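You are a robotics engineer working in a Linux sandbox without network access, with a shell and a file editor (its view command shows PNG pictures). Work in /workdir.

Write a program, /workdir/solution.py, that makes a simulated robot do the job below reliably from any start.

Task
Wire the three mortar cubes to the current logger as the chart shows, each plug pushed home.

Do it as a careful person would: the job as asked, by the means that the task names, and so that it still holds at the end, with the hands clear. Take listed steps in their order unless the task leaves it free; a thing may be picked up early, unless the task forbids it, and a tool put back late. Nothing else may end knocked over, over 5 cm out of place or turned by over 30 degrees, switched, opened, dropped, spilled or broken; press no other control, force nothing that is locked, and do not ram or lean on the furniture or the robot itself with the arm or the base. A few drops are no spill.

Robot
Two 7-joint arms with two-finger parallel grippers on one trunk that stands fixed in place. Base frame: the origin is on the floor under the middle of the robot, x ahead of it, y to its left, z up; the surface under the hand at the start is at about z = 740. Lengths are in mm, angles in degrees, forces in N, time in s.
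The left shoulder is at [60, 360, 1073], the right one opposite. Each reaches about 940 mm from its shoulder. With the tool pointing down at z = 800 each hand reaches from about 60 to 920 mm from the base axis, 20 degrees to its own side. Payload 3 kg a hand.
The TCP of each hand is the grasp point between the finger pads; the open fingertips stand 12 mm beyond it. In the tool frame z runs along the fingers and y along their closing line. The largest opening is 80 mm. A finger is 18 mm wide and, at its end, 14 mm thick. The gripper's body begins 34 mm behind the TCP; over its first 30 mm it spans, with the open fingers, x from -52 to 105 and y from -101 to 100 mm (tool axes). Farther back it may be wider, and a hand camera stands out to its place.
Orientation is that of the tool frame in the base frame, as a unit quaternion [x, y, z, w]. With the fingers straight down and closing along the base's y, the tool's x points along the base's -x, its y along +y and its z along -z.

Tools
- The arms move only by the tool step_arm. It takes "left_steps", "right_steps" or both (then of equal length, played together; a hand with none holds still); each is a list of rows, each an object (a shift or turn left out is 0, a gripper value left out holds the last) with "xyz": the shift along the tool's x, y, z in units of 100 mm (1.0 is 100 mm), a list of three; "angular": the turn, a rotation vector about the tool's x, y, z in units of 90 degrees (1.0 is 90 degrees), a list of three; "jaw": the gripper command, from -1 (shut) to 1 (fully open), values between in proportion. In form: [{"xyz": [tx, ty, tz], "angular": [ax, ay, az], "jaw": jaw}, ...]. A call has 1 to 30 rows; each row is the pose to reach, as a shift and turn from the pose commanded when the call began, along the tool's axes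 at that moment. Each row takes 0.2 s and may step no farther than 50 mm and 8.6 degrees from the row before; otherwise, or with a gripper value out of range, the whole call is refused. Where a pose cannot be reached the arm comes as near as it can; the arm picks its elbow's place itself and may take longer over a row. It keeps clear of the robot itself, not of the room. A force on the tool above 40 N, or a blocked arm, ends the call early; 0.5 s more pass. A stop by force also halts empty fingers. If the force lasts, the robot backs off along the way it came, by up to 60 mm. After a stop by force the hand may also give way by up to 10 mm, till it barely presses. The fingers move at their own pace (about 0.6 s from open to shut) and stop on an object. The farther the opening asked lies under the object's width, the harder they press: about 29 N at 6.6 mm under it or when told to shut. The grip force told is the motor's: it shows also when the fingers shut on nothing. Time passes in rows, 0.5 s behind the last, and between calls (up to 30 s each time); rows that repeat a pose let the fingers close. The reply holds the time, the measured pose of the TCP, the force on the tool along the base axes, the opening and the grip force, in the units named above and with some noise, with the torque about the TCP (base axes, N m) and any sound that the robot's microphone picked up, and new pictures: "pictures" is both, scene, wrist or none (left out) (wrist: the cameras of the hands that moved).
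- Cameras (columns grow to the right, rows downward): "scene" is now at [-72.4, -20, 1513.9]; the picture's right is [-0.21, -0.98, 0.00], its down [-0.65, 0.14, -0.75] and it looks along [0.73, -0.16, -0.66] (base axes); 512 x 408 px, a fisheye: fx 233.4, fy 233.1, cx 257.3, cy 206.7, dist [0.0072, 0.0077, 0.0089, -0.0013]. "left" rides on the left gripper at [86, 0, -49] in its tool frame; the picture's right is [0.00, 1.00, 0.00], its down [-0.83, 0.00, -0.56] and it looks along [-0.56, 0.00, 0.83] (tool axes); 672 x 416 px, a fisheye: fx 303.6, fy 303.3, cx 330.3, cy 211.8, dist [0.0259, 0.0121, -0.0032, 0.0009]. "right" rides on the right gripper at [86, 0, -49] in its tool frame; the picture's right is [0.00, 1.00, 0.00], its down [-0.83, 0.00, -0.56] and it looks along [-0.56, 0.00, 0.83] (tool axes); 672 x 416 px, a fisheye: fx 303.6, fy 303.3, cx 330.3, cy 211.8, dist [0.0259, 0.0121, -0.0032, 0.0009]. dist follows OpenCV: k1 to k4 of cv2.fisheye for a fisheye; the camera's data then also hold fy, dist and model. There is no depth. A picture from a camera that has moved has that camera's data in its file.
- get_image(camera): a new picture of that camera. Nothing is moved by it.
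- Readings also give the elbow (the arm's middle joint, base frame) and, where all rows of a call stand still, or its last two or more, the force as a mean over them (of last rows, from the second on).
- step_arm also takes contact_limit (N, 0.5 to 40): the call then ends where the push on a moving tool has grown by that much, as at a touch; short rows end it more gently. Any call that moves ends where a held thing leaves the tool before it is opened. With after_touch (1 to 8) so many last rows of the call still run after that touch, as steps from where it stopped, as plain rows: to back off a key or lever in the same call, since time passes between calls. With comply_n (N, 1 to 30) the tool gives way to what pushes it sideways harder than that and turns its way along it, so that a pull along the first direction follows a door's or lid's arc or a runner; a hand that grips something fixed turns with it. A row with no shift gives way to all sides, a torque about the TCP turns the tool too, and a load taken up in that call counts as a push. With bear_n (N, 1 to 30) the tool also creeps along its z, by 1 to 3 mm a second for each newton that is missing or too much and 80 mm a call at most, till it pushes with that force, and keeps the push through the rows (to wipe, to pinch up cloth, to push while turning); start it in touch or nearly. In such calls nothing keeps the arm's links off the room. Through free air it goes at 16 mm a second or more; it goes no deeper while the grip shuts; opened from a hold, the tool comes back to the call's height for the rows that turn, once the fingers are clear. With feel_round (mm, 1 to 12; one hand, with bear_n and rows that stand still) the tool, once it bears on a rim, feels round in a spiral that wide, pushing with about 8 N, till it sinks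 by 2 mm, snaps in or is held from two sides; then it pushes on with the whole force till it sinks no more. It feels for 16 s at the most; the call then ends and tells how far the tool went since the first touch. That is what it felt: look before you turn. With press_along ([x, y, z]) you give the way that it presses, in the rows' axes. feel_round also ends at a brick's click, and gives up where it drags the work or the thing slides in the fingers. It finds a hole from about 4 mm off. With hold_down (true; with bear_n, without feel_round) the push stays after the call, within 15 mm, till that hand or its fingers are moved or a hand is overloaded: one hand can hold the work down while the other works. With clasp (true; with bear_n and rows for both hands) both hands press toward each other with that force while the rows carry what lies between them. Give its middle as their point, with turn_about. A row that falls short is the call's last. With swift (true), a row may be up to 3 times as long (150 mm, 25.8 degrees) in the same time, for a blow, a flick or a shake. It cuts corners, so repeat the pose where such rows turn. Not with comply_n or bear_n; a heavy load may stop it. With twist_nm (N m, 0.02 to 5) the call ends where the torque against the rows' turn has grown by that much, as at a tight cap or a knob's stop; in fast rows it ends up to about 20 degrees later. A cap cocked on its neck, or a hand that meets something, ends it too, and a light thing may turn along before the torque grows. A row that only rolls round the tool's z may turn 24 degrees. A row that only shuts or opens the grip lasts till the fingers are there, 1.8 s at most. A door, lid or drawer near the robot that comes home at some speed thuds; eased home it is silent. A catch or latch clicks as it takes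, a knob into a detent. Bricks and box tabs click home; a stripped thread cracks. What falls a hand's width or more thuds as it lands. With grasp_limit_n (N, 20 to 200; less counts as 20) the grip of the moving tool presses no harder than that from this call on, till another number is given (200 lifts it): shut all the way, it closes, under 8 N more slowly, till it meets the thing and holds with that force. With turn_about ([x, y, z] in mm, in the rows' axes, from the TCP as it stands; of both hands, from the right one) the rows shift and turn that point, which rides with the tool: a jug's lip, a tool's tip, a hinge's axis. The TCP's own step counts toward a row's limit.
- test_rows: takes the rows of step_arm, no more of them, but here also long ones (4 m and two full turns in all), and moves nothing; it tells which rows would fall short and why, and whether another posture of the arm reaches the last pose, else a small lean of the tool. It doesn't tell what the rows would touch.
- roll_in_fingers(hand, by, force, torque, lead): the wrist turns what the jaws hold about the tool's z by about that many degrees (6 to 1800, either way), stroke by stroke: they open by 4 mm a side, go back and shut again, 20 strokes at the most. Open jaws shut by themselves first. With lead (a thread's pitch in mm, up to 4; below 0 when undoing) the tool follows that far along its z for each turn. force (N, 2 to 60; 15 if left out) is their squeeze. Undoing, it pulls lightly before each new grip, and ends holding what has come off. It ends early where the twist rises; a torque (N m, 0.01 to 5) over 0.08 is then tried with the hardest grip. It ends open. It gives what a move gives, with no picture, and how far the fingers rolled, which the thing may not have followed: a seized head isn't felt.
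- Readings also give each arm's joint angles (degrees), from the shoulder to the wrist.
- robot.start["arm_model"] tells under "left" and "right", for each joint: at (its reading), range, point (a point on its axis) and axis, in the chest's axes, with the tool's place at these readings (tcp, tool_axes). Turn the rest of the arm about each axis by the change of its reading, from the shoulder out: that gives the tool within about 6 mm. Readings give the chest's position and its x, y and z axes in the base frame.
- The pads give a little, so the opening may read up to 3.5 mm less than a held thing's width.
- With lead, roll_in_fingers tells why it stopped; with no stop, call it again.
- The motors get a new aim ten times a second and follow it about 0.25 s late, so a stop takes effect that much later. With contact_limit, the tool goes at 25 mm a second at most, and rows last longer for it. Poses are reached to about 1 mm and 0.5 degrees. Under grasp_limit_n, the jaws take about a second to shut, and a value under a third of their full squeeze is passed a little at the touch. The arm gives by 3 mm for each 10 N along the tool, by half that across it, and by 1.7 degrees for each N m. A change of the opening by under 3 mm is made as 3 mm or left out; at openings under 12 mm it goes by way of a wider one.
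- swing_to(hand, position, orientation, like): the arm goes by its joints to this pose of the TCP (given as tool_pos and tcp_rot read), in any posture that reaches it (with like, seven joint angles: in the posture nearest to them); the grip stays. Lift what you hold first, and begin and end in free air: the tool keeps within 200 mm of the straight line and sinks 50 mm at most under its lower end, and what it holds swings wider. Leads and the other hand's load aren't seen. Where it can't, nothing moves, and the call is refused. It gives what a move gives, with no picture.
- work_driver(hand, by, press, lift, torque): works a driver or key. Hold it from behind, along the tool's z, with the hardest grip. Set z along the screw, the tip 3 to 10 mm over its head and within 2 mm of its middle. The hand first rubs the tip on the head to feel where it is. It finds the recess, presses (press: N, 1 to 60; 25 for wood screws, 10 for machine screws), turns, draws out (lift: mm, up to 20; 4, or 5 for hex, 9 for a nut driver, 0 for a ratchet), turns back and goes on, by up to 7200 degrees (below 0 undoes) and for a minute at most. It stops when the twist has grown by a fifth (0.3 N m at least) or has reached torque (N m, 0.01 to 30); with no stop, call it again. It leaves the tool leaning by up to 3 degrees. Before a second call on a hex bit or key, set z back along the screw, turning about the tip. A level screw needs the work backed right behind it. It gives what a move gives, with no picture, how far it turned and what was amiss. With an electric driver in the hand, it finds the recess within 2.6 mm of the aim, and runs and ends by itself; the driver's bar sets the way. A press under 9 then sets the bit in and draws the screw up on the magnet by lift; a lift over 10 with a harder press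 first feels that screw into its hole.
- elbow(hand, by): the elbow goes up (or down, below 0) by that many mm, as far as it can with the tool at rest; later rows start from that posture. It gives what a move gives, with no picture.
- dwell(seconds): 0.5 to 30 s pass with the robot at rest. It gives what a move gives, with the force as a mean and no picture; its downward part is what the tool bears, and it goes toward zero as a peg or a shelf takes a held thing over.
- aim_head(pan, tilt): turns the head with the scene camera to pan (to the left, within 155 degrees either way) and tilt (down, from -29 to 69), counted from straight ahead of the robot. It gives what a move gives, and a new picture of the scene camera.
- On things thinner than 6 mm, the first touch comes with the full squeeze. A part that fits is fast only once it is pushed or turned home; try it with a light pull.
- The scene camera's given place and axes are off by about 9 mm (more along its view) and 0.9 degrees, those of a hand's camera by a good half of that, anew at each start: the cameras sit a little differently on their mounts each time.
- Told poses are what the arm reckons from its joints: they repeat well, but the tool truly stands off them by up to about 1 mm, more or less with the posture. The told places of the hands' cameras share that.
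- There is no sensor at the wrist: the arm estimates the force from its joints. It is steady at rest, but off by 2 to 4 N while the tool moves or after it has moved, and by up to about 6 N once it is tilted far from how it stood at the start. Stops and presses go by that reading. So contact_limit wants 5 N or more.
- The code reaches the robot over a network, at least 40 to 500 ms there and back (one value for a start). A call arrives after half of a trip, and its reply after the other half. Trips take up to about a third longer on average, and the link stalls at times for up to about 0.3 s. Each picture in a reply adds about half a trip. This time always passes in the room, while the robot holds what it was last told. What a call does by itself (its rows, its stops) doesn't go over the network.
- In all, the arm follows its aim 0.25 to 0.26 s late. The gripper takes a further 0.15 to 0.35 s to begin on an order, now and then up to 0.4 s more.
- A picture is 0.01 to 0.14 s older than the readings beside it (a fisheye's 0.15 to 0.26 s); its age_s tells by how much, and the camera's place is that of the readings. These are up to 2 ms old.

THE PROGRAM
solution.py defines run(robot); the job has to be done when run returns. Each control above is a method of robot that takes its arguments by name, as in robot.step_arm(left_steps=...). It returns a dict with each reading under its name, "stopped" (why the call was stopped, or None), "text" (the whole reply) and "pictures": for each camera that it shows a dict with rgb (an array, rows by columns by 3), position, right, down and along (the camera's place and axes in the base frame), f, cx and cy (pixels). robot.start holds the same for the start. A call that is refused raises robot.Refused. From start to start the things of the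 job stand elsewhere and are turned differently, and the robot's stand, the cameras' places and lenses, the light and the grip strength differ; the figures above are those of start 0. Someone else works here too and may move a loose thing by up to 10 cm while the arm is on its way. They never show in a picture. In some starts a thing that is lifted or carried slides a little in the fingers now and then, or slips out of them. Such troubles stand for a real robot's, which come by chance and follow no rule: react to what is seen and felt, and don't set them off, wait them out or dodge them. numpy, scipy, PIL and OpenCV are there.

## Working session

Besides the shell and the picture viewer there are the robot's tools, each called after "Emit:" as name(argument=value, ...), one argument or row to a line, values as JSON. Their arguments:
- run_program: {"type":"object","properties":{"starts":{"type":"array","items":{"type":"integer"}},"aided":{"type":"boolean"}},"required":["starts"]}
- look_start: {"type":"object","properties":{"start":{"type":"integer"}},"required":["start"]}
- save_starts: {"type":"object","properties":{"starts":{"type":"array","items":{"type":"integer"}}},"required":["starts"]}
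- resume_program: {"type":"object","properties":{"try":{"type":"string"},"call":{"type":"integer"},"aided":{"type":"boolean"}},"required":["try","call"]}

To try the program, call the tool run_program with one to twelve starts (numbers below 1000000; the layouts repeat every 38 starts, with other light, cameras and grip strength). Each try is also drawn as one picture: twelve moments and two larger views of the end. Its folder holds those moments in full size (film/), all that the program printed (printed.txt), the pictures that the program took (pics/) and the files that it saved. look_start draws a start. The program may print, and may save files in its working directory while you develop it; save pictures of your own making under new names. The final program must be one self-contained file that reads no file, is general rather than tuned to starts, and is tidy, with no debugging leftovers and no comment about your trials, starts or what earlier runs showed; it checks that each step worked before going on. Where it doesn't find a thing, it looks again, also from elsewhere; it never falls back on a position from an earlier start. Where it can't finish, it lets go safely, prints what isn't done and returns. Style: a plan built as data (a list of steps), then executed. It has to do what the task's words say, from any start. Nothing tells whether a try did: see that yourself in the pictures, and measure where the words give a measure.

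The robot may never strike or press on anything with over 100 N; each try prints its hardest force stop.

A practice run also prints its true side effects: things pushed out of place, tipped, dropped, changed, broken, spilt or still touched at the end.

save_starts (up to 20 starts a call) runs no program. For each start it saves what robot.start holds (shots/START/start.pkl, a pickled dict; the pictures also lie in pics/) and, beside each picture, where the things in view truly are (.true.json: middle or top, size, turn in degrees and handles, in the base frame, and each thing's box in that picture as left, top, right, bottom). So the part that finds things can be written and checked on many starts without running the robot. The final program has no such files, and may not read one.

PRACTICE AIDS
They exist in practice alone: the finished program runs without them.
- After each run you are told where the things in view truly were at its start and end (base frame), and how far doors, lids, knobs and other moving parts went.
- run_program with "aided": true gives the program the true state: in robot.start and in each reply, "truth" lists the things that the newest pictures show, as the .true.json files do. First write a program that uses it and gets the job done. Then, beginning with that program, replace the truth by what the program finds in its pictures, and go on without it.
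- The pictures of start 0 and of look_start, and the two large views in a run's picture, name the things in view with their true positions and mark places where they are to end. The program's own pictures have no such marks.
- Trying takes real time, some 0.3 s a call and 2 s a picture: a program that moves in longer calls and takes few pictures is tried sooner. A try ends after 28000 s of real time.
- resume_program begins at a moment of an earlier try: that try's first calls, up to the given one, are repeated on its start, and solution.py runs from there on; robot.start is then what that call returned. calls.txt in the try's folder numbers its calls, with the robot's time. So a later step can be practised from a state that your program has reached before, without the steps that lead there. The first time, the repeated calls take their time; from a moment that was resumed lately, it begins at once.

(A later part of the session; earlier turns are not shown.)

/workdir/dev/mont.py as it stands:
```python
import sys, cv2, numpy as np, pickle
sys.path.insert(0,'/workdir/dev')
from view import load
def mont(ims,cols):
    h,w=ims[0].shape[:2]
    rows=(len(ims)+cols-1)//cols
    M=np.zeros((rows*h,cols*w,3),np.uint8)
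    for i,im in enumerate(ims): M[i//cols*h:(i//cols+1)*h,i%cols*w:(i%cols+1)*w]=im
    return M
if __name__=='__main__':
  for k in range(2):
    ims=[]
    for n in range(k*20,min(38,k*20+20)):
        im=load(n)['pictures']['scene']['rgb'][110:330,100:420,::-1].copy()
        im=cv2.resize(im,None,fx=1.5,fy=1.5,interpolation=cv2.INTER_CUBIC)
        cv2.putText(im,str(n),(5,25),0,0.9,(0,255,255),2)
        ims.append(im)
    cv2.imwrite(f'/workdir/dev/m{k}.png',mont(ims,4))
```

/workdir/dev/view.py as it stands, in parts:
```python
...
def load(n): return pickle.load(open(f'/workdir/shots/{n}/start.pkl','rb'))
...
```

```bash
cd /workdir && cat dev/lib.py dev/dbg.py dev/show.py dev/e2.py dev/t5.py dev/t6.py dev/e5.py
```

```text
import glob, pickle, sys, time, os
for f in sorted(glob.glob('/workdir/src/*.py')):
    exec(compile(open(f).read(), f, 'exec'))
np.set_printoptions(precision=1, suppress=True, linewidth=170)
sys.path.insert(0,'/workdir/dev')
from mont import mont
def logviews(run):
    L = pickle.load(open(f'/workdir/runs/{run}/log.pkl','rb'))
    return [View(p, h) for n,kw,r in L for h,p in r.get('pictures',{}).items() if h!='scene']
def out(im, name='m0'): cv2.imwrite(f'/workdir/dev/{name}.png', np.clip(im,0,255).astype(np.uint8)[...,::-1] if im.ndim==3 else np.clip(im,0,255).astype(np.uint8))

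import pickle, time
_call = Rig.call
LOG = []
def _logged(self, name, **kw):
    r = _call(self, name, **kw)
    LOG.append((name, kw, r))
    return r
Rig.call = _logged
def save_log():
    pickle.dump(LOG, open('log.pkl', 'wb'))
np.set_printoptions(precision=1, suppress=True, linewidth=170)
NOTES = open('notes.txt', 'w')
def note(*a):
    print(*a, file=NOTES, flush=True)
import sys, cv2, numpy as np
sys.path.insert(0,'/workdir/dev')
from mont import mont
def show(files, cols=2, z=1.0, out='/workdir/dev/m0.png', crop=None):
    ims=[]
    for f in files:
        im=cv2.imread(f)
        if im.shape[1]==672: im=im[::-1,::-1].copy()
        else:
            b=np.zeros((416,672,3),np.uint8); im=cv2.resize(im,None,fx=min(672/im.shape[1],416/im.shape[0]),fy=min(672/im.shape[1],416/im.shape[0]),interpolation=cv2.INTER_AREA); b[:im.shape[0],:im.shape[1]]=im[:416,:672]; im=b
        if crop: im=im[crop[1]:crop[3],crop[0]:crop[2]]
        im=cv2.resize(im,None,fx=z,fy=z,interpolation=cv2.INTER_CUBIC)
        cv2.putText(im,f.split('/')[-1][:-4],(5,16),0,0.55,(0,255,255),1)
        ims.append(im)
    cv2.imwrite(out,mont(ims,cols))
if __name__=='__main__':
    a=sys.argv[1:]
    crop=None
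    if ',' in a[2]: crop=[int(x) for x in a.pop(2).split(',')]
    show(a[2:],int(a[0]),float(a[1]),crop=crop)

def find_logger(views):
    points = grid((1000, 450, 820), (-2, 0, 0), (0, -2, 0), 260, 450)
    blue = np.zeros(points.shape[:2], np.uint8)
    for view in views:
        rgb, seen = view.sample(points)
        blue |= seen & (rgb[..., 2] > 1.5 * rgb[..., 0]) & (rgb[..., 2] > rgb[..., 0] + 22)
    blue = cv2.morphologyEx(blue, cv2.MORPH_CLOSE, np.ones((9, 9)))
    blue = cv2.morphologyEx(blue, cv2.MORPH_OPEN, np.ones((9, 9)))
    count, labels, stats, _ = cv2.connectedComponentsWithStats(blue)
    top = points[labels == 1 + np.argmax(stats[1:, cv2.CC_STAT_AREA])]
    centre, (depth, width), yaw = cv2.minAreaRect(top[:, :2].astype(np.float32))
    if depth > width:
        depth, width, yaw = width, depth, yaw - 90
    print(centre, depth, width, yaw)
    return np.array([*centre, TABLE_Z]) - heading(yaw) * depth / 2, yaw

def run(robot):
    rig = Rig(robot); t0 = time.time()
    views = rig.look({h: ((520, 170 * SIDE[h], 1000), (0, 0, 0)) for h in HANDS})
    front, yaw = find_logger(views)
    def at(back, left, up): return front + [-back, left, up]
    V = [((110, 40, 150, 0, 0, 0), (110, -260, 150, 0, 0, 0)),
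         ((110, 280, 150, 0, 0, 0), (110, -40, 150, 0, 0, 0)),
         ((130, 300, 130, -40, 15, 0), (130, -150, 130, 40, 15, 0)),
         ((120, 170, 150, 40, 0, 0), (120, -150, 150, -40, 0, 0)),
         ((150, 200, 150, 0, 25, -25), (150, -150, 150, 0, 25, 25)),
         ((150, 200, 170, 0, -5, 20), (150, -220, 170, 0, -5, -20)),
         ((130, 170, 260, 0, 35, 0), (130, -170, 260, 0, 35, 0)),
         ((130, 170, 260, 0, -25, 0), (130, -170, 260, 0, -25, 0)),
         ((130, 380, 260, 0, -25, 0), (130, -380, 260, 0, -25, 0)),
         ]
    for l, r in V:
        rig.look({'left': (at(*l[:3]), l[3:]), 'right': (at(*r[:3]), r[3:])})
        print(rig.state['stopped'], [(rig.position(h) - at(*v[:3]), angles_of(rig.axes(h)) - v[3:]) for h, v in zip(HANDS, (l, r))])
    print(time.time() - t0)
    save_log()
from lib import *
for s in [0,5,17,19,25,31]:
    V=logviews(f'004_start{s}'); t=time.time()
    R=[find_rings(v) for v in V]
    pairs=[p for r in R for p in ring_pairs(r)]
    groups=[]
    for p in sorted(pairs,key=lambda p:np.linalg.norm(p['places'][0]-p['rings'][0]['view'].position)):
        for g in groups:
            d=g[0]['places'].mean(0)-p['places'].mean(0)
            if abs(d[1])<30 and abs(d[0])<40: g.append(p);break
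        else: groups.append([p])
    groups=[g for g in groups if len(g)>1]; groups.sort(key=lambda g:-g[0]['places'][0,1])
    print(s,[len(r) for r in R],[len(g) for g in groups],time.time()-t)
    tracks=[[p['rings'][k] for p in g] for g in groups for k in (0,1)]
    P=[triangulate([(r['view'],r['pixel']) for r in tr]) for tr in tracks]
    P,M=adjust(tracks,P,{h:np.zeros(6) for h in HANDS})
    e=np.array([np.linalg.norm(r['view'].project(p)-r['pixel']) for tr,p in zip(tracks,P) for r in tr])
    print(' err',np.percentile(e,[50,90,100]).round(2).tolist(),time.time()-t,{h:(m[:3],np.degrees(m[3:])) for h,m in M.items()})
    print(' scale',np.median([np.linalg.norm(p-r['view'].position)/np.linalg.norm(r['place']-r['view'].position) for tr,p in zip(tracks,P) for r in tr]))
    for i in range(0,len(P),2): print('  ',P[i],P[i+1],np.linalg.norm(P[i]-P[i+1]).round(2),round(yaw_of(P[i]-P[i+1])-90,1))
    pickle.dump((P,M),open(f'/workdir/dev/cal{s}.pkl','wb'))
from lib import *
import json
def box(c,yaw,depth,half,top):
    return np.array([c+a*heading(yaw)+b*heading(yaw+90)+UP*(z-c[2]) for a in (-2,depth) for b in (-half,half) for z in (740,top)])
def draw(plan,plugs):
    im=plan.rgb.copy(); im[~plan.table]*=0.5; im=im.astype(np.uint8)
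    for p in plugs:
        a=plan.cells(p['place']-15*heading(p['yaw']))[::-1]; b=plan.cells(p['place']+33*heading(p['yaw']))[::-1]
        cv2.arrowedLine(im,tuple(a.astype(int).tolist()),tuple(b.astype(int).tolist()),(0,255,0),1)
    im=im[::-1,::-1].copy()
    for p in plugs:
        a=np.array(im.shape[:2])[::-1]-plan.cells(p['place'])[::-1]
        cv2.putText(im,f"{p['score']:.2f}",(int(a[0])-12,int(a[1])-9),0,0.4,(0,0,255),1)
    return im
if __name__=='__main__':
  ims=[]
  for s in [0,5,17,19,25,31]:
    V=logviews(f'004_start{s}'); P,M=pickle.load(open(f'cal{s}.pkl','rb'))
    if len(P)>12: P=P[:12]
    hid=[box((P[i]+P[i+1])/2,yaw_of(P[i]-P[i+1])-90,125,52,850) for i in (0,2,10)]+[box((P[6]+P[7])/2,yaw_of(P[4]-P[9])-90,400,145,822)]
    T={tuple(t['centre']):t for c in ('left','right','scene') for t in json.load(open(f'/workdir/shots/{s}/pics/000_{c}.true.json'))['things'] if 'plug' in t['name']}
    for v in V[16:18]:
        v.seat(M[v.hand]); t=time.time()
        pl=Plan(v,(P[6][0]-400,v.position[1]-330),(P[6][0]+30,v.position[1]+330),hid); pp=find_plugs(pl)
        e=[]
        for p in pp:
            c=p['place']+9*heading(p['yaw']); k=min(T,key=lambda k:np.linalg.norm(np.array(k)-c)); e.append((np.array(k)-c)@heading(p['yaw']))
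            e.append((np.array(k)-c)@heading(p['yaw']+90))
        print(s,round(time.time()-t,2),np.array(e).reshape(-1,2).T.round(1).tolist())
        ims.append(draw(pl,pp))
  out(mont([i[:429,:659] for i in ims],3))
KEY={0: [523.4, 188.5, 1079.9], 19: [534.5, 208.9, 1047.3], 31: [548.3, 211.1, 1026.7], 4: [548.1, 276.5, 1100.7], 26: [602.6, 251.0, 1078.8]}

def run(robot):
    rig = Rig(robot)
    s=min(KEY,key=lambda k:np.linalg.norm(np.array(KEY[k])-robot.start['left_tool_pos']))
    def st(tag, h):
        r = rig.state
        note(tag, 't', r['t'], rig.position(h), angles_of(rig.axes(h)), 'F', rig.force(h), 'w', rig.width(h), [l[:200] for l in r['text'].split('\n') if not l.startswith(('left_','right_','chest','head','t:','left joints','right joints'))])
    if s in (31,4,26):
        for i in range(6): rig.call('dwell',seconds=30)
        return
    if s==19:
        h='right'; m=np.array([691.7,-242,800.]); yaw=-30.7
        for k in range(3):
            n=heading(yaw); p=m-n*22+UP*5
            rig.go({h:[(p-30*n+100*UP,(yaw,20,0)),(p,None)]},opening=0,look=True); st('at',h)
            rig.press(h,n,20,15); st('pressed',h)
            rig.move(h,rest=1); st('rest',h)
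            rig.shift(h,-n*20,step=10); st('back',h)
            v=rig.look({h:(m+[-90,0,70],(0,0,0))},opening=80)[0]
            R=[r for r in find_rings(v)]
            Q=[v.meet(r['pixel'],UP*800,UP) for r in R]; Q=sorted([q for q in Q if abs(q[1]-m[1])<60],key=lambda q:-q[1]); note(Q)
            m=(Q[0]+Q[1])/2; yaw=yaw_of(Q[0]-Q[1])-90; note(m,yaw)
        # drag back
        p=m+heading(yaw)*65+UP*62
        rig.go({h:[(p+UP*60-[40,0,0],(0,10,0)),(p+UP*40,None),(p,None)]},opening=0,look=True); st('over',h)
        rig.press(h,-UP,22,8); st('down',h)
        rig.shift(h,np.array([-25.,0,0]),step=3,bear_n=22,press_along=(-UP@rig.aim[h][1]).tolist()); st('dragged',h)
        rig.shift(h,UP*40,step=10)
        v=rig.look({h:(m+[-110,0,70],(0,0,0))},opening=80)[0]
        note([v.meet(r['pixel'],UP*800,UP) for r in find_rings(v)])
        save_log(); return
    h='right'
    m=np.array([690.5,-78,785.]); n=heading(1)
    rig.go({'left':[((450,380,1000),(0,0,0))],h:[(m-50*n+100*UP,(0,20,0)),(m-22*n,None)]},opening=0); st('at',h)
    rig.press(h,n,25,15); st('pressed',h)
    rig.shift(h,-n*20,step=10); st('back',h)
    for yaw,tilt,d in ((0,0,70),(0,10,60),(0,20,55),(-90,10,125),(90,10,125)):
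        p=np.array([709.-d,-85,762])
        rig.go({h:[(rig.position(h)+UP*110-n*20,None),(p+UP*110,(yaw,tilt,0)),(p,None)]},step=30)
        rig.shift(h,n*55,step=2,contact_limit=6); st(f'touch {yaw} {tilt}',h)
        rig.shift(h,-n*15,step=8)
    rig.go({h:[(rig.position(h)+UP*110,None),((450,-130,850),(0,32,0)),((450,-130,795),None)]},step=30)
    rig.shift(h,-UP*45,step=2,contact_limit=6); st('camera low',h)
    rig.go({h:[(rig.position(h)+UP*100,None),((450,-380,1000),(0,0,0))]},step=30)
    h='left'
    # rake the plug at (648,1) by its tail
    p=np.array([648+8+22,40,756.])
    rig.go({h:[((600,40,900),(0,0,0))]},opening=0,look=True)
    rig.go({h:[(p+UP*100,(0,15,0)),(p+UP*5,None)]},step=30)
    rig.shift(h,-UP*12,step=2,contact_limit=5); st('table',h)
    rig.shift(h,UP*1.2,rest=1); st('up',h)
    rig.shift(h,-n*45,step=8,look=True); st('raked',h)
    rig.go({h:[(rig.position(h)+UP*60,None),((600,40,900),(0,0,0))]},look=True)
    save_log()
```

View /workdir/start0/pics/000_scene.png

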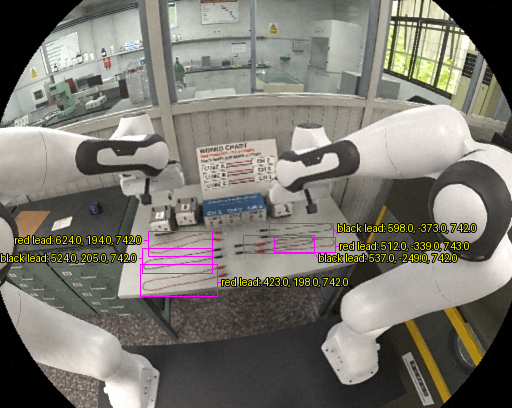

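View /workdir/dev/m0.png

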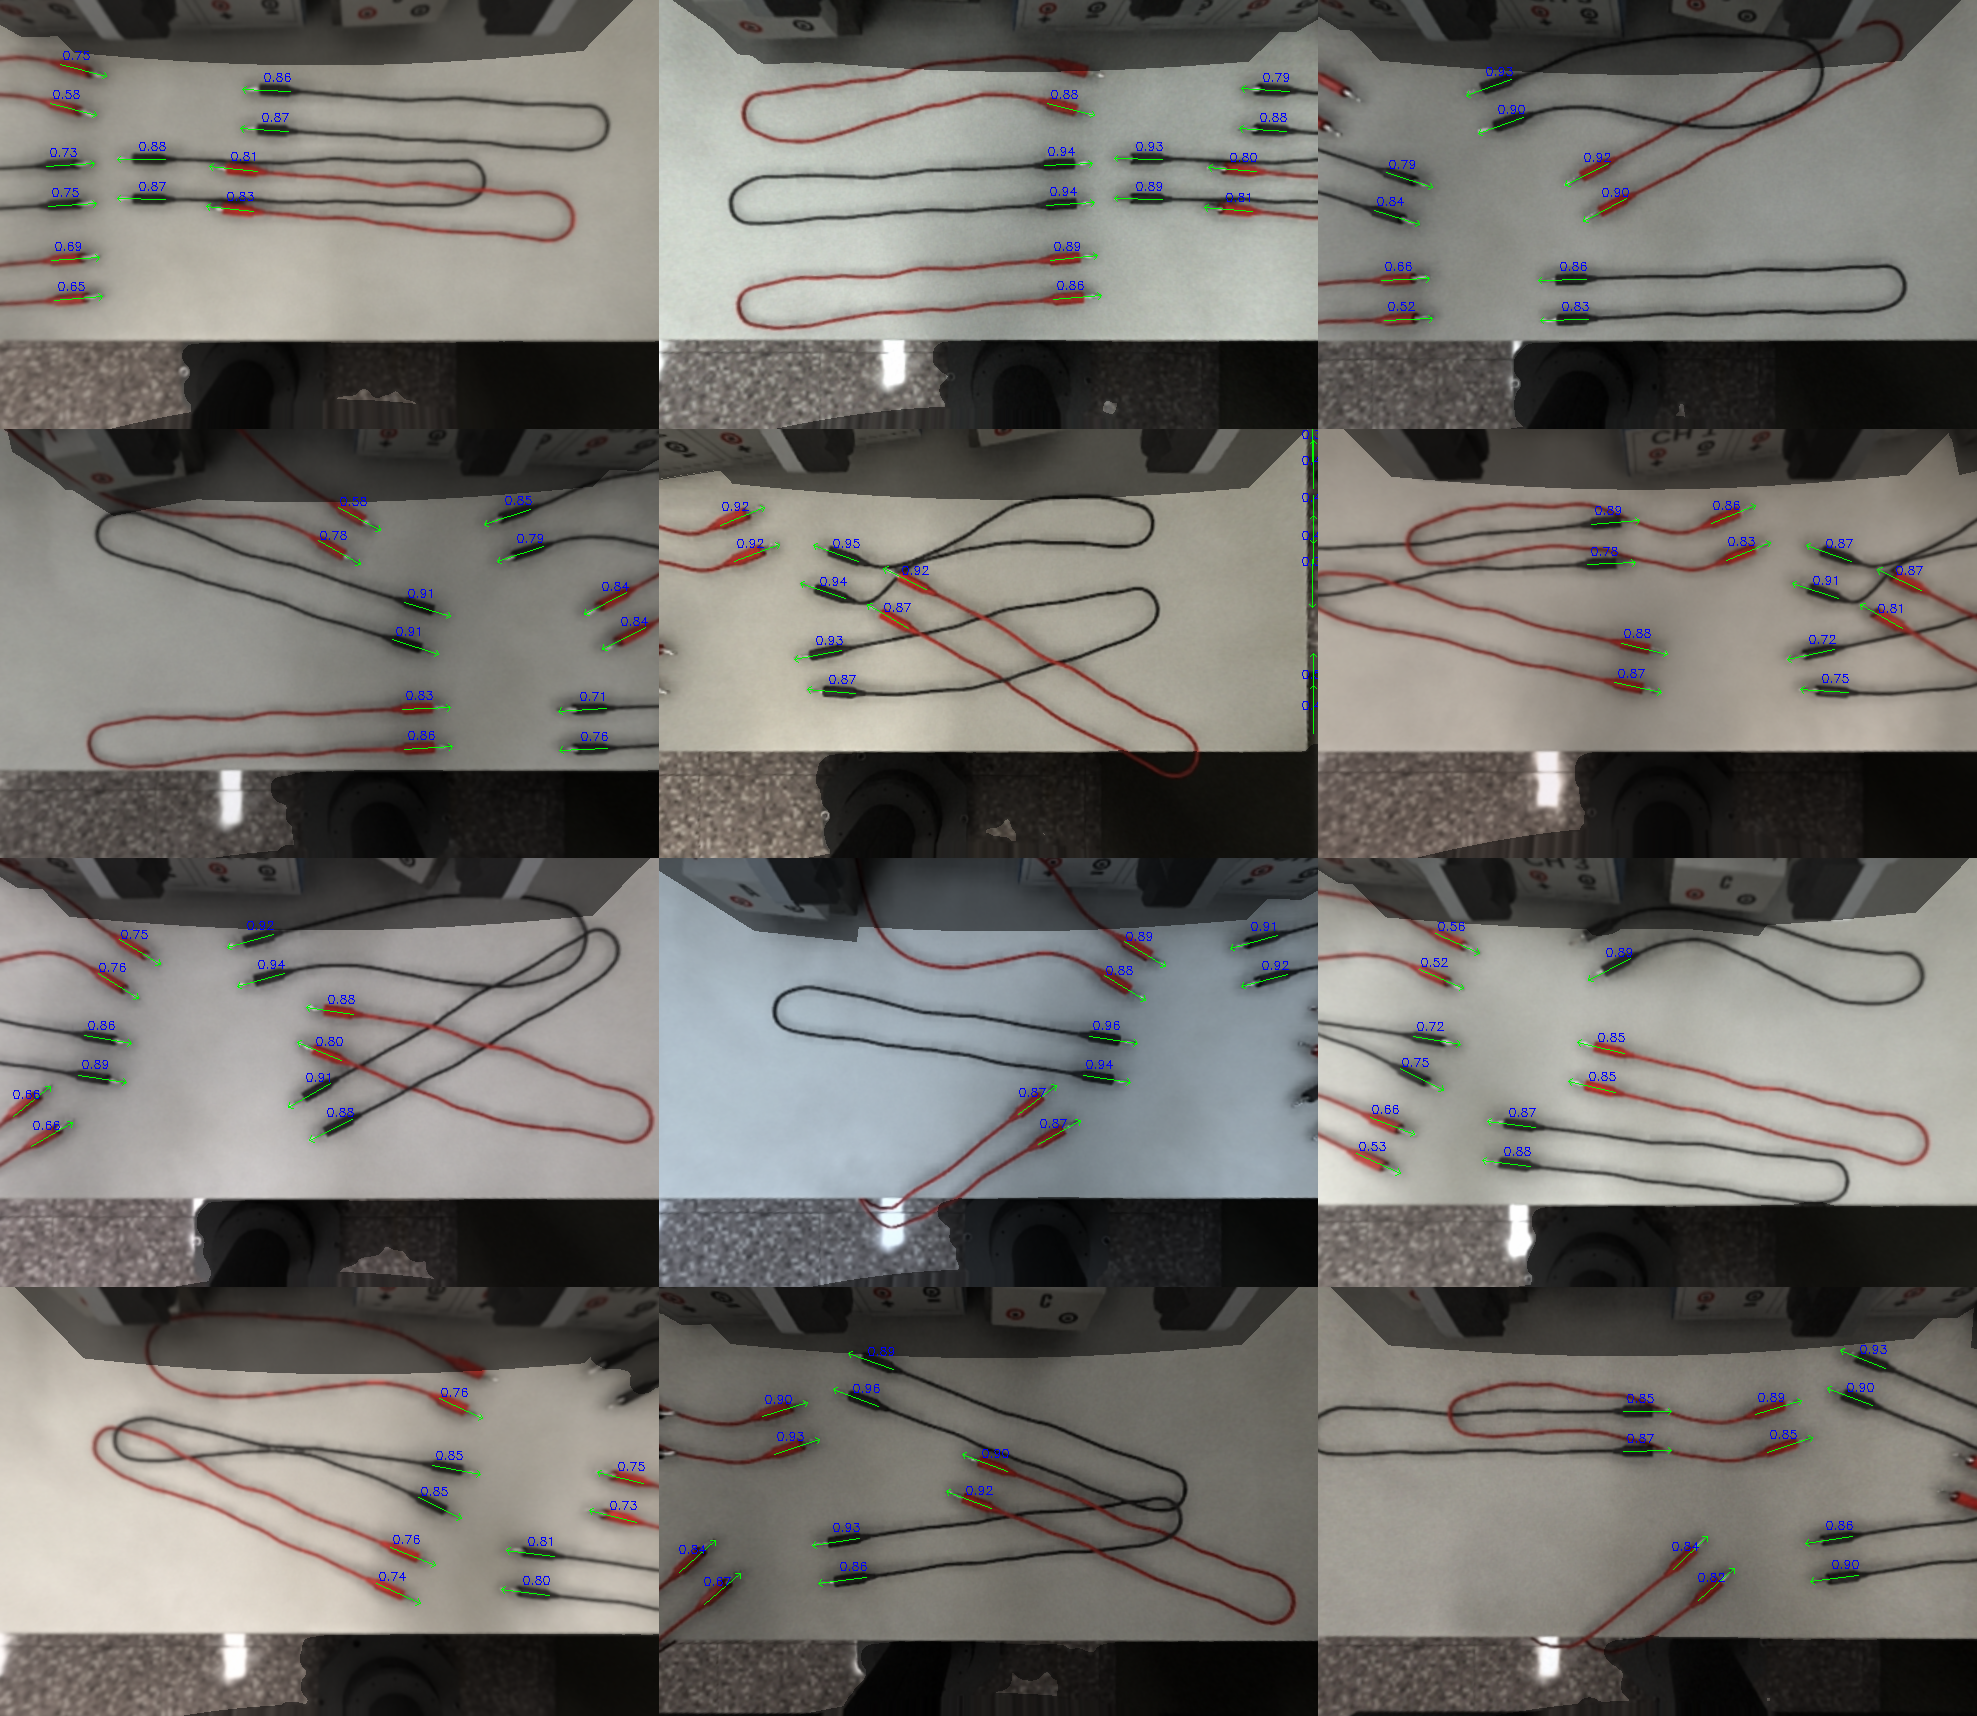

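```bash
cd /workdir && cat dev/e3.py dev/e4.py; ls runs/004_start0 runs/004_start0/pics; cat runs/005_start0/printed.txt | head -80
```

```text
def run(robot):
    rig = Rig(robot); h='left'
    def st(tag, r=None):
        r = r or rig.state
        note(tag, 't', r['t'], rig.position(h), angles_of(rig.axes(h)), 'F', rig.force(h), 'w', rig.width(h), r[h+'_grip_force'], r['stopped'], [l for l in r['text'].split('\n') if not l.startswith(('left_','right_','chest','head','t:','left joints'))])
    c = np.array([461., 8, 745.5]); yaw = -84; d = heading(yaw); T = 10
    g = c - 11*d  # pad centre on the plug axis
    zt = TABLE_Z + 12*math.cos(math.radians(T)) + 9*math.sin(math.radians(T)) + 1.0
    tcp = g + UP*(zt-745.5) - d*(zt-745.5)*math.tan(math.radians(T))
    rig.go({'right': [((450,-380,1000),(0,0,0))], h: [(tcp+70*UP,(yaw,T,0))]}, opening=30, look=True); st('above')
    rig.move(h, tcp+8*UP, (yaw,T,0), step=20, rest=1); st('low')
    rig.move(h, tcp-5*UP, (yaw,T,0), step=2, contact_limit=5); st('touch')
    rig.move(h, tcp, (yaw,T,0), step=2, look=True); st('grasp pose')
    rig.move(h, opening=0, rest=5, look=True); st('closed')
    p0, R0 = rig.position(h), rig.axes(h)
    tip_t = R0.T @ (c + 24*d - p0); ax_t = R0.T @ d
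    note('tip in tool', tip_t, ax_t)
    rig.move(h, tcp+70*UP, look=True, step=25); st('lifted')
    S = np.array([698.5,173.,799.8]); sy=-3.3; n = heading(sy); R = tool_axes(sy,T,0); lat = heading(sy+90)
    def at(depth, a=0, b=0): return S + depth*n + a*lat + b*UP - R@tip_t
    rig.go({h: [(at(-70)+20*UP,(sy,T,0)), (at(-60),None)], 'right': [((560,-60,900),(60,20,0))]}, look=True); st('front')
    rig.go({h: [(at(-4),(sy,T,0))], 'right': [((600,-20,870),(60,20,0))]}, look=True, step=20); st('near')
    rig.move(h, at(-4), (sy,T,0), rest=2); st('near')
    for dep in range(-2, 27, 2):
        rig.move(h, at(dep), (sy,T,0), rest=2); st(f'dep {dep} {(rig.position(h)-at(0))@n:.1f}')
        if rig.force(h)@n < -27: break
    rig.go({h:[(None,None)],'right':[(None,None)]}, look=True)
    for dep in (18,16,14,12,10,6,2,-4):
        rig.move(h, at(dep), (sy,T,0), rest=2); st(f'out {dep} {(rig.position(h)-at(0))@n:.1f}')
    rig.go({h:[(None,None)],'right':[(None,None)]}, look=True)
    for a,b in ((1,0),(2,0),(3,0),(-1,0),(-2,0),(-3,0),(0,1),(0,2),(0,3),(0,-1),(0,-2),(0,-3)):
        rig.move(h, at(-4,a,b), (sy,T,0), rest=1); rig.move(h, at(-4,a,b), (sy,T,0), rest=1)
        rig.move(h, at(14,a,b), (sy,T,0), step=2.5, contact_limit=8); st(f'try {a} {b} {(rig.position(h)-at(0))@n:.1f}')
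        rig.move(h, at(-4,a,b), (sy,T,0), step=6)
    rig.go({h:[(None,None)],'right':[(None,None)]}, look=True)
    rig.move(h, at(-2,2.5,2.5), (sy,T,0), rest=1)
    rig.call('step_arm', left_steps=[{}]*10, bear_n=25, feel_round=4, press_along=(rig.axes(h).T@n).tolist(), pictures='none'); st(f'feel {(rig.position(h)-at(0))@n:.1f}')
    rig.move(h, opening=24, rest=4); st('open')
    rig.go({h:[(rig.position(h)+60*UP-20*n,None)],'right':[(None,None)]}, look=True); st('end')
    save_log()
D={5: [[642.3, 331.5, 799.6], [650.7, 288.3, 799.6], [709.0, 216.6, 799.4], [708.6, 172.5, 799.8], [693.4, 86.6, 779.9], [691.4, 42.8, 780.0], [689.3, -7.1, 779.9], [687.3, -50.9, 780.0], [685.2, -100.6, 780.1], [683.2, -144.4, 780.1], [678.8, -237.3, 800.2], [668.9, -280.1, 800.1]], 17: [[753.7, 298.0, 798.2], [757.1, 253.9, 798.4], [759.2, 165.8, 799.1], [759.2, 121.9, 799.2], [706.2, 28.5, 779.4], [713.0, -15.0, 779.5], [720.7, -64.3, 779.5], [727.5, -107.7, 779.6], [735.0, -157.1, 779.7], [741.7, -200.6, 779.9], [715.3, -308.7, 800.2], [724.0, -351.8, 800.2]]}
KEY={5: [504.5, 244.9, 1025.2], 17: [634.7, 155.9, 1102.1]}

def run(robot):
    rig = Rig(robot)
    s=min(KEY,key=lambda k:np.linalg.norm(np.array(KEY[k])-robot.start['left_tool_pos']))
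    P=np.array(D[s])
    for name,h,i in (('A','left',0),('B','left',2),('L','right',6),('C','right',10)):
        o='right' if h=='left' else 'left'
        m=(P[i]+P[i+1])/2; yaw=yaw_of(P[i]-P[i+1])-90; n=heading(yaw)
        p=m-n*25+UP*5
        rig.go({h:[(p-30*n+100*UP,(yaw,22,0)),(p,None)],o:[((450,380*SIDE[o],1000),(0,0,0))]},opening=0,look=True)
        s_=''
        for k in range(1,24):
            rig.move(h,p+n*5*k,(yaw,22,0),rest=1)
            s_+=f"{(rig.position(h)-m)@n:.0f}:{-rig.force(h)@n:.0f} "
            if -rig.force(h)@n>24 or rig.state['stopped']: break
        note(name,s_)
        rig.go({h:[(p-20*n+120*UP,(0,0,0))]},opening=80,look=True)
    rig.look({h: ((P[6][0]-100, 200 * SIDE[h], 1050), (0, 0, 0)) for h in HANDS})
    save_log()
runs/004_start0:
calls.txt
film
film.png
log.pkl
pics
printed.txt
solution.py

runs/004_start0/pics:
000_left.json
000_left.png
000_right.json
000_right.png
000_scene.json
000_scene.png
001_left.json
001_left.png
001_right.json
001_right.png
002_left.json
002_left.png
002_right.json
002_right.png
003_left.json
003_left.png
003_right.json
003_right.png
005_left.json
005_left.png
005_right.json
005_right.png
006_left.json
006_left.png
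006_right.json
006_right.png
008_left.json
008_left.png
008_right.json
008_right.png
009_left.json
009_left.png
009_right.json
009_right.png
011_left.json
011_left.png
011_right.json
011_right.png
012_left.json
012_left.png
012_right.json
012_right.png
014_left.json
014_left.png
014_right.json
014_right.png
```

```bash
cd /workdir && python3 dev/show.py 3 1.0 runs/004_start0/pics/00[1235689]_left.png runs/004_start0/pics/011_*.png runs/004_start19/pics/00[23]_*.png  | head; ls dev/m0.png
```

```text
dev/m0.png
```

View /workdir/dev/m0.png

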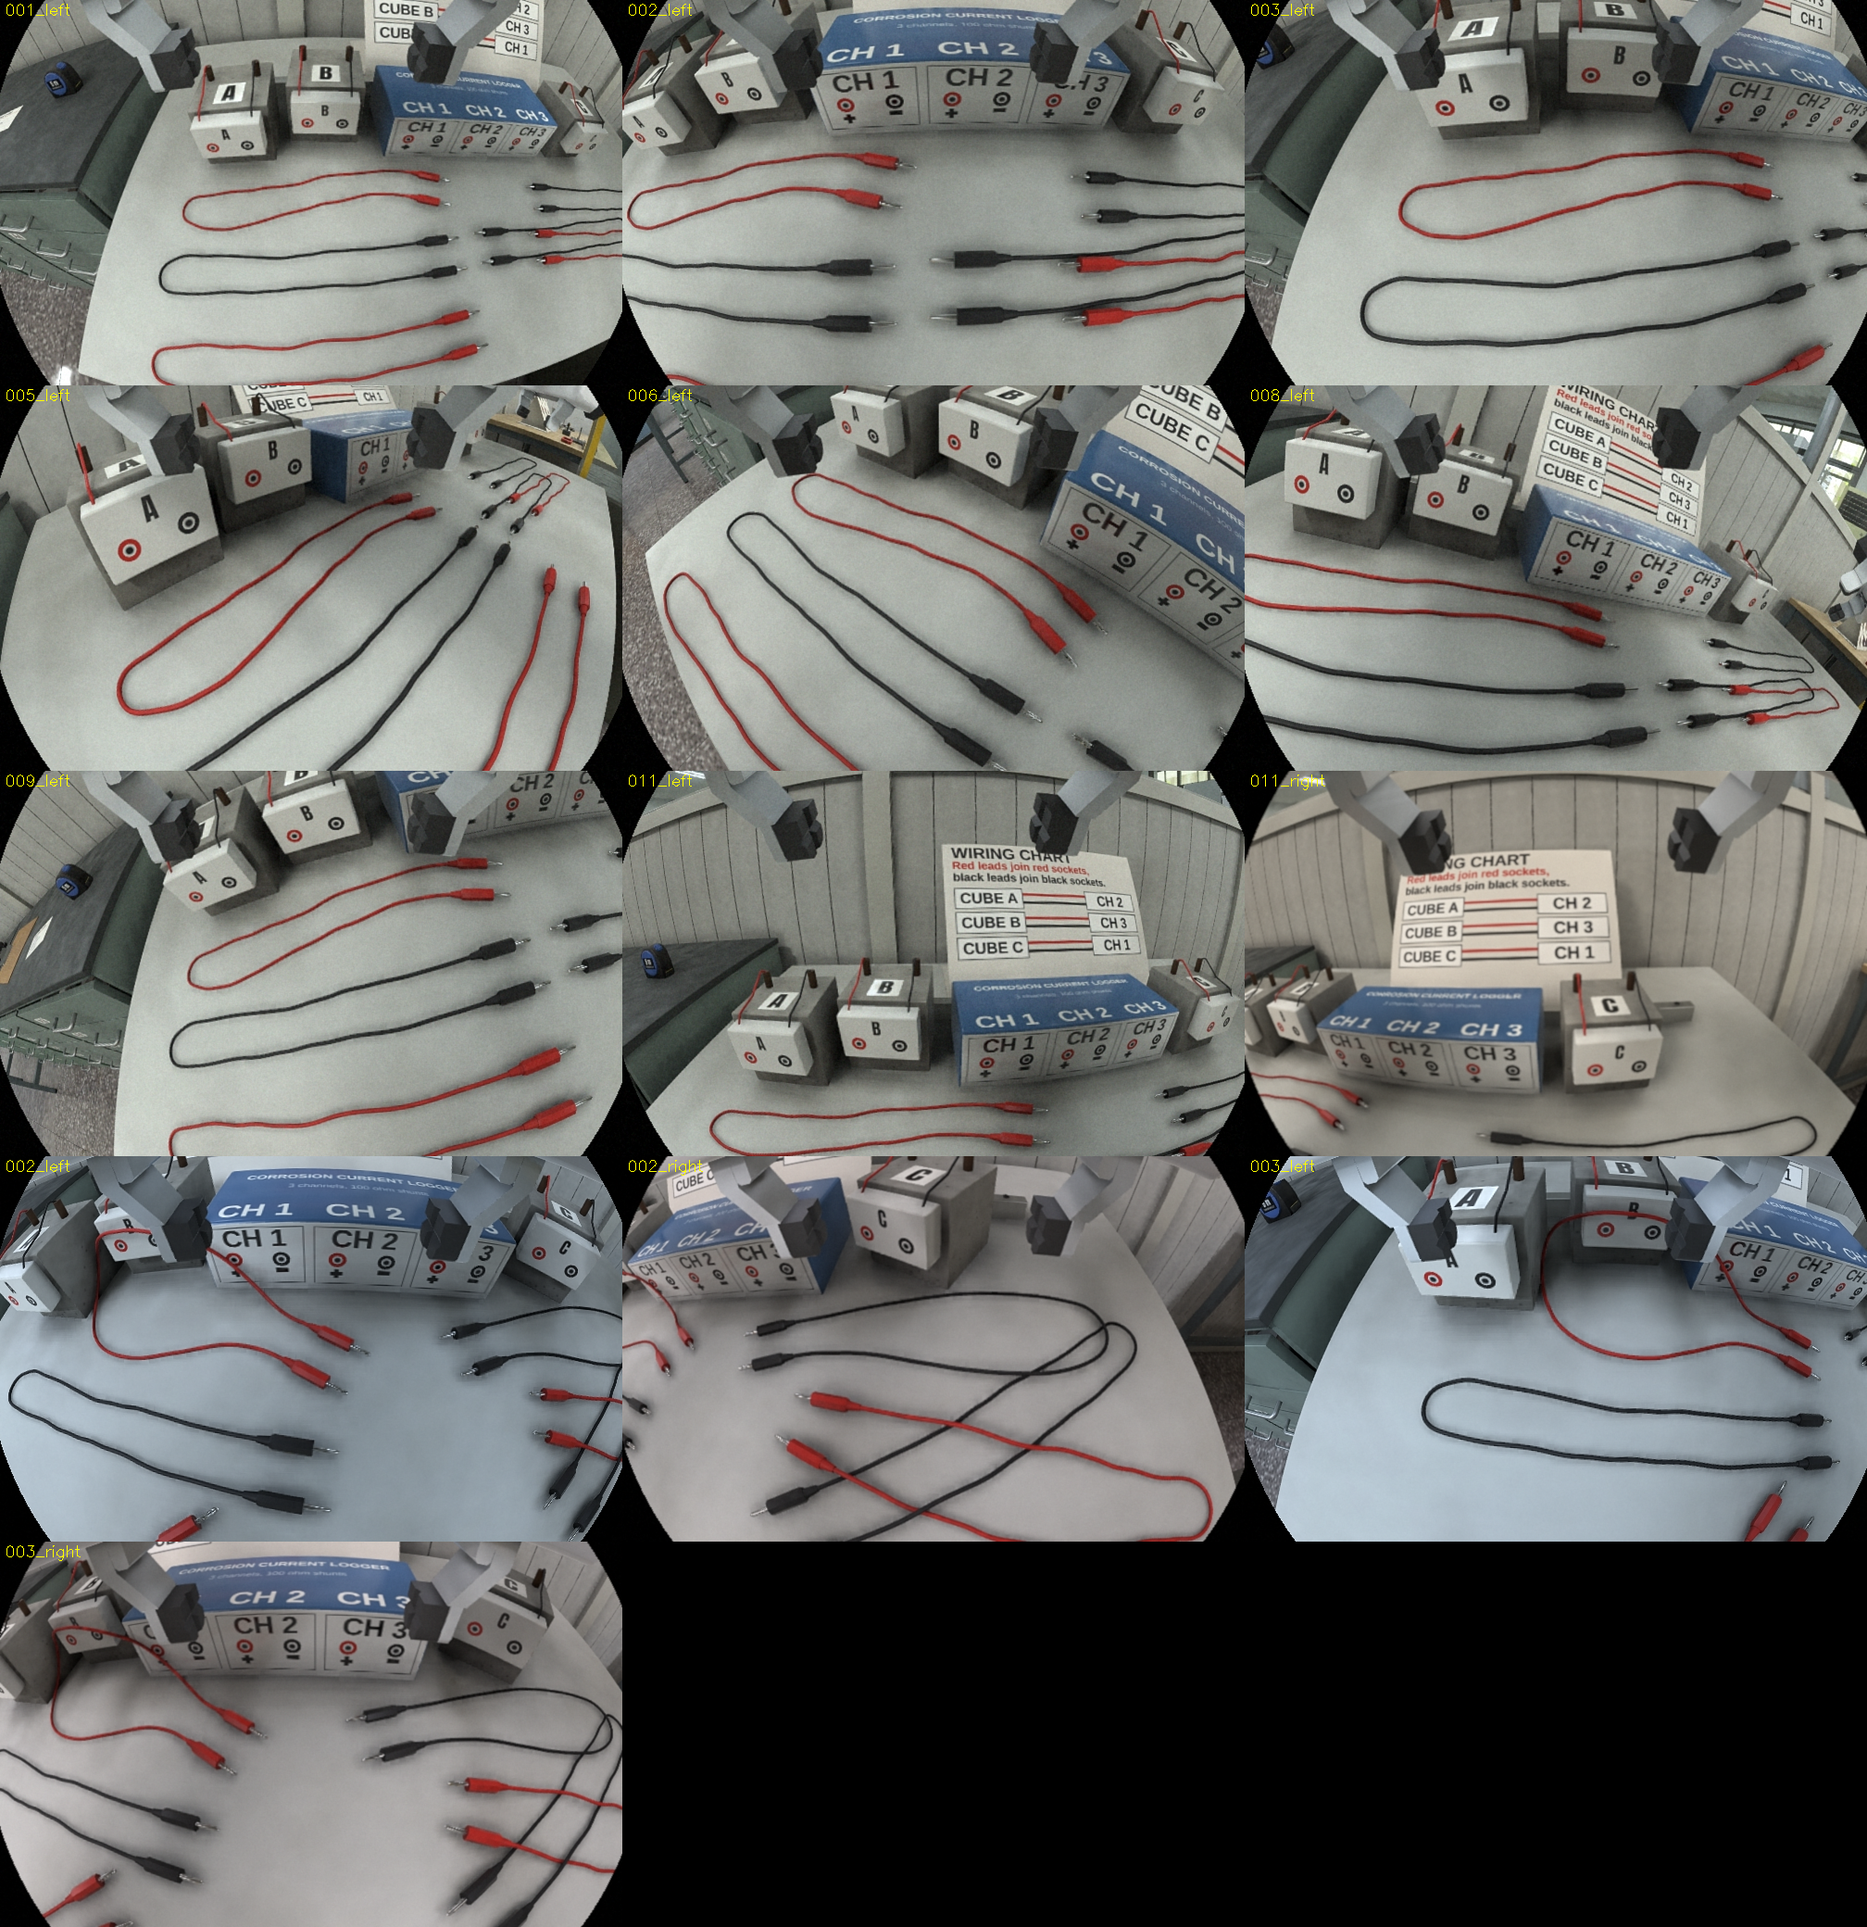

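```bash
cd /workdir && ls runs/005_start0/pics/*.png runs/007_start0/pics/*.png; cat runs/007_start0/notes.txt; python3 - <<'E'
import json
t=json.load(open('shots/0/pics/000_scene.true.json'))
for x in t['things'][:30]: print(x)
E
python3 dev/show.py 3 1.0 $(ls runs/007_start0/pics/*_left.png | tail -3) $(ls runs/005_start0/pics/*_right.png | tail -7) $(ls runs/005_start0/pics/*_left.png | sed -n '4,8p')
```

```text
runs/005_start0/pics/000_left.png
runs/005_start0/pics/000_right.png
runs/005_start0/pics/000_scene.png
runs/005_start0/pics/001_left.png
runs/005_start0/pics/001_right.png
runs/005_start0/pics/005_left.png
runs/005_start0/pics/006_left.png
runs/005_start0/pics/008_left.png
runs/005_start0/pics/009_left.png
runs/005_start0/pics/009_right.png
runs/005_start0/pics/010_left.png
runs/005_start0/pics/010_right.png
runs/005_start0/pics/032_left.png
runs/005_start0/pics/032_right.png
runs/005_start0/pics/043_left.png
runs/005_start0/pics/043_right.png
runs/005_start0/pics/104_left.png
runs/005_start0/pics/104_right.png
runs/005_start0/pics/109_left.png
runs/005_start0/pics/109_right.png
runs/007_start0/pics/000_left.png
runs/007_start0/pics/000_right.png
runs/007_start0/pics/000_scene.png
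runs/007_start0/pics/032_left.png
runs/007_start0/pics/037_left.png
runs/007_start0/pics/039_left.png
at t 3.0 [668.  -78.3 785. ] [ 0.1 19.9 -0. ] F [-0.3 -1.9  0.2] w 0.0 []
pressed t 4.7 [679.8 -76.7 785.2] [ 0.5 19.2 -0.1] F [-5.6 -2.4 -0.7] w 10.1 ['stops so far: 1, the hardest at 40 N', 'stopped in row 6 (right hand): the force on the tool passed its limit at 40 N (the readings are from after the stop); the commanded pose is now the measured one']
back t 6.0 [659.7 -78.  785.8] [ 0.4 19.6 -0.1] F [ 0.  -2.2 -0.9] w 0.0 ['stops so far: 1, the hardest at 40 N']
touch 0 0 t 10.2 [640.6 -85.1 762.7] [0.2 0.3 0.2] F [-1.7 -2.1  0.7] w 0.0 ['stops so far: 1, the hardest at 40 N', "stopped in row 3 (right hand): the force on the tool changed by as much as was asked; the commanded pose now lies on the row's line, as far along as the tool got"]
touch 0 10 t 15.1 [650.6 -83.6 766.6] [-0.  11.4  0.1] F [-1.3 -1.3 -0.5] w 0.0 ['stops so far: 1, the hardest at 40 N', "stopped in row 2 (right hand): the force on the tool changed by as much as was asked; the commanded pose now lies on the row's line, as far along as the tool got"]
touch 0 20 t 21.1 [665.1 -86.1 762.7] [ 0.  20.2  0. ] F [-2.  -2.3  0.9] w 0.0 ['stops so far: 1, the hardest at 40 N', "stopped in row 8 (right hand): the force on the tool changed by as much as was asked; the commanded pose now lies on the row's line, as far along as the tool got"]
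touch -90 10 t 29.5 [591.  -84.7 762.1] [-89.9  10.   -0.3] F [-0.2 -2.1 -0.3] w 0.0 ['stops so far: 1, the hardest at 40 N', "stopped in row 6 (right hand): the force on the tool changed by as much as was asked; the commanded pose now lies on the row's line, as far along as the tool got"]
touch 90 10 t 40.5 [592.5 -84.4 761.7] [89.8  9.7 -0.4] F [-2.1 -2.2  0.2] w 0.0 ['stops so far: 1, the hardest at 40 N', "stopped in row 7 (right hand): the force on the tool changed by as much as was asked; the commanded pose now lies on the row's line, as far along as the tool got"]
camera low t 51.4 [ 450.6 -130.8  755.6] [-0.1 31.7  0.5] F [-2.3 -2.7  1.5] w 0.0 ['stops so far: 1, the hardest at 40 N', "stopped in row 22 (right hand): the force on the tool changed by as much as was asked; the commanded pose now lies on the row's line, as far along as the tool got"]
table t 61.7 [677.9  40.2 769.1] [ 0.3 15.1 -0.1] F [-1.1 -0.4  1.1] w 0.0 ['stops so far: 2, the hardest at 105 N', "stopped in row 3 (left hand): the force on the tool changed by as much as was asked; the commanded pose now lies on the row's line, as far along as the tool got"]
up t 62.8 [678.4  40.  770.1] [ 0.1 15.1 -0.3] F [-0.8 -0.2  0.1] w 0.0 ['stops so far: 2, the hardest at 105 N']
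raked t 64.9 [633.7  38.7 770.1] [ 0.1 15.1 -0.3] F [1.5 0.3 1.6] w 0.0 ['stops so far: 2, the hardest at 105 N']
{'name': 'red lead', 'centre': [423.0, 198.0, 742.0], 'corners': [[418.0, 36.0, 746.0], [458.0, 40.0, 746.0], [424.0, 342.0, 742.0], [395.0, 339.0, 742.0]], 'top_z': 746.0, 'box': [140, 264, 217, 296]}
{'name': 'red plug', 'centre': [421.0, 4.0, 746.0], 'size': [11.0, 11.0, 48.0], 'yaw': 6.0, 'tilt': 90, 'foot_top_z': [740.0, 751.0]}
{'name': 'red plug', 'centre': [461.0, 8.0, 746.0], 'size': [11.0, 11.0, 48.0], 'yaw': 6.0, 'tilt': 90, 'foot_top_z': [740.0, 751.0]}
{'name': 'black lead', 'centre': [524.0, 205.0, 742.0], 'corners': [[513.0, 44.0, 746.0], [553.0, 46.0, 746.0], [528.0, 350.0, 742.0], [501.0, 349.0, 742.0]], 'top_z': 746.0, 'box': [142, 248, 212, 273]}
{'name': 'black plug', 'centre': [515.0, 12.0, 746.0], 'size': [11.0, 11.0, 48.0], 'yaw': 3.0, 'tilt': 90, 'foot_top_z': [740.0, 751.0]}
{'name': 'black plug', 'centre': [555.0, 14.0, 746.0], 'size': [11.0, 11.0, 48.0], 'yaw': 3.0, 'tilt': 90, 'foot_top_z': [740.0, 751.0]}
{'name': 'red lead', 'centre': [624.0, 194.0, 742.0], 'corners': [[618.0, 42.0, 746.0], [657.0, 31.0, 746.0], [620.0, 336.0, 742.0], [591.0, 335.0, 742.0]], 'top_z': 746.0, 'box': [148, 231, 212, 256]}
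{'name': 'red plug', 'centre': [610.0, 11.0, 746.0], 'size': [11.0, 11.0, 48.0], 'yaw': -14.0, 'tilt': 90, 'foot_top_z': [740.0, 751.0]}
{'name': 'red plug', 'centre': [648.0, 1.0, 746.0], 'size': [11.0, 11.0, 48.0], 'yaw': -14.0, 'tilt': 90, 'foot_top_z': [740.0, 751.0]}
{'name': 'black lead', 'centre': [537.0, -249.0, 742.0], 'corners': [[524.0, -395.0, 742.0], [553.0, -395.0, 742.0], [560.0, -88.0, 746.0], [519.0, -88.0, 746.0]], 'top_z': 746.0, 'box': [243, 235, 314, 253]}
{'name': 'black plug', 'centre': [520.0, -56.0, 746.0], 'size': [11.0, 11.0, 48.0], 'yaw': -1.0, 'tilt': 90, 'foot_top_z': [740.0, 751.0]}
{'name': 'black plug', 'centre': [560.0, -56.0, 746.0], 'size': [11.0, 11.0, 48.0], 'yaw': 0.0, 'tilt': 90, 'foot_top_z': [740.0, 751.0]}
{'name': 'red lead', 'centre': [512.0, -339.0, 743.0], 'corners': [[515.0, -485.0, 742.0], [546.0, -181.0, 746.0], [506.0, -177.0, 746.0], [483.0, -482.0, 742.0]], 'top_z': 746.0, 'box': [274, 237, 335, 252]}
{'name': 'red plug', 'centre': [509.0, -145.0, 746.0], 'size': [11.0, 11.0, 48.0], 'yaw': -5.0, 'tilt': 90, 'foot_top_z': [740.0, 751.0]}
{'name': 'red plug', 'centre': [549.0, -149.0, 746.0], 'size': [11.0, 11.0, 48.0], 'yaw': -5.0, 'tilt': 90, 'foot_top_z': [740.0, 751.0]}
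{'name': 'black lead', 'centre': [598.0, -373.0, 742.0], 'corners': [[607.0, -520.0, 742.0], [627.0, -214.0, 746.0], [587.0, -212.0, 746.0], [578.0, -519.0, 742.0]], 'top_z': 746.0, 'box': [269, 223, 333, 237]}
```

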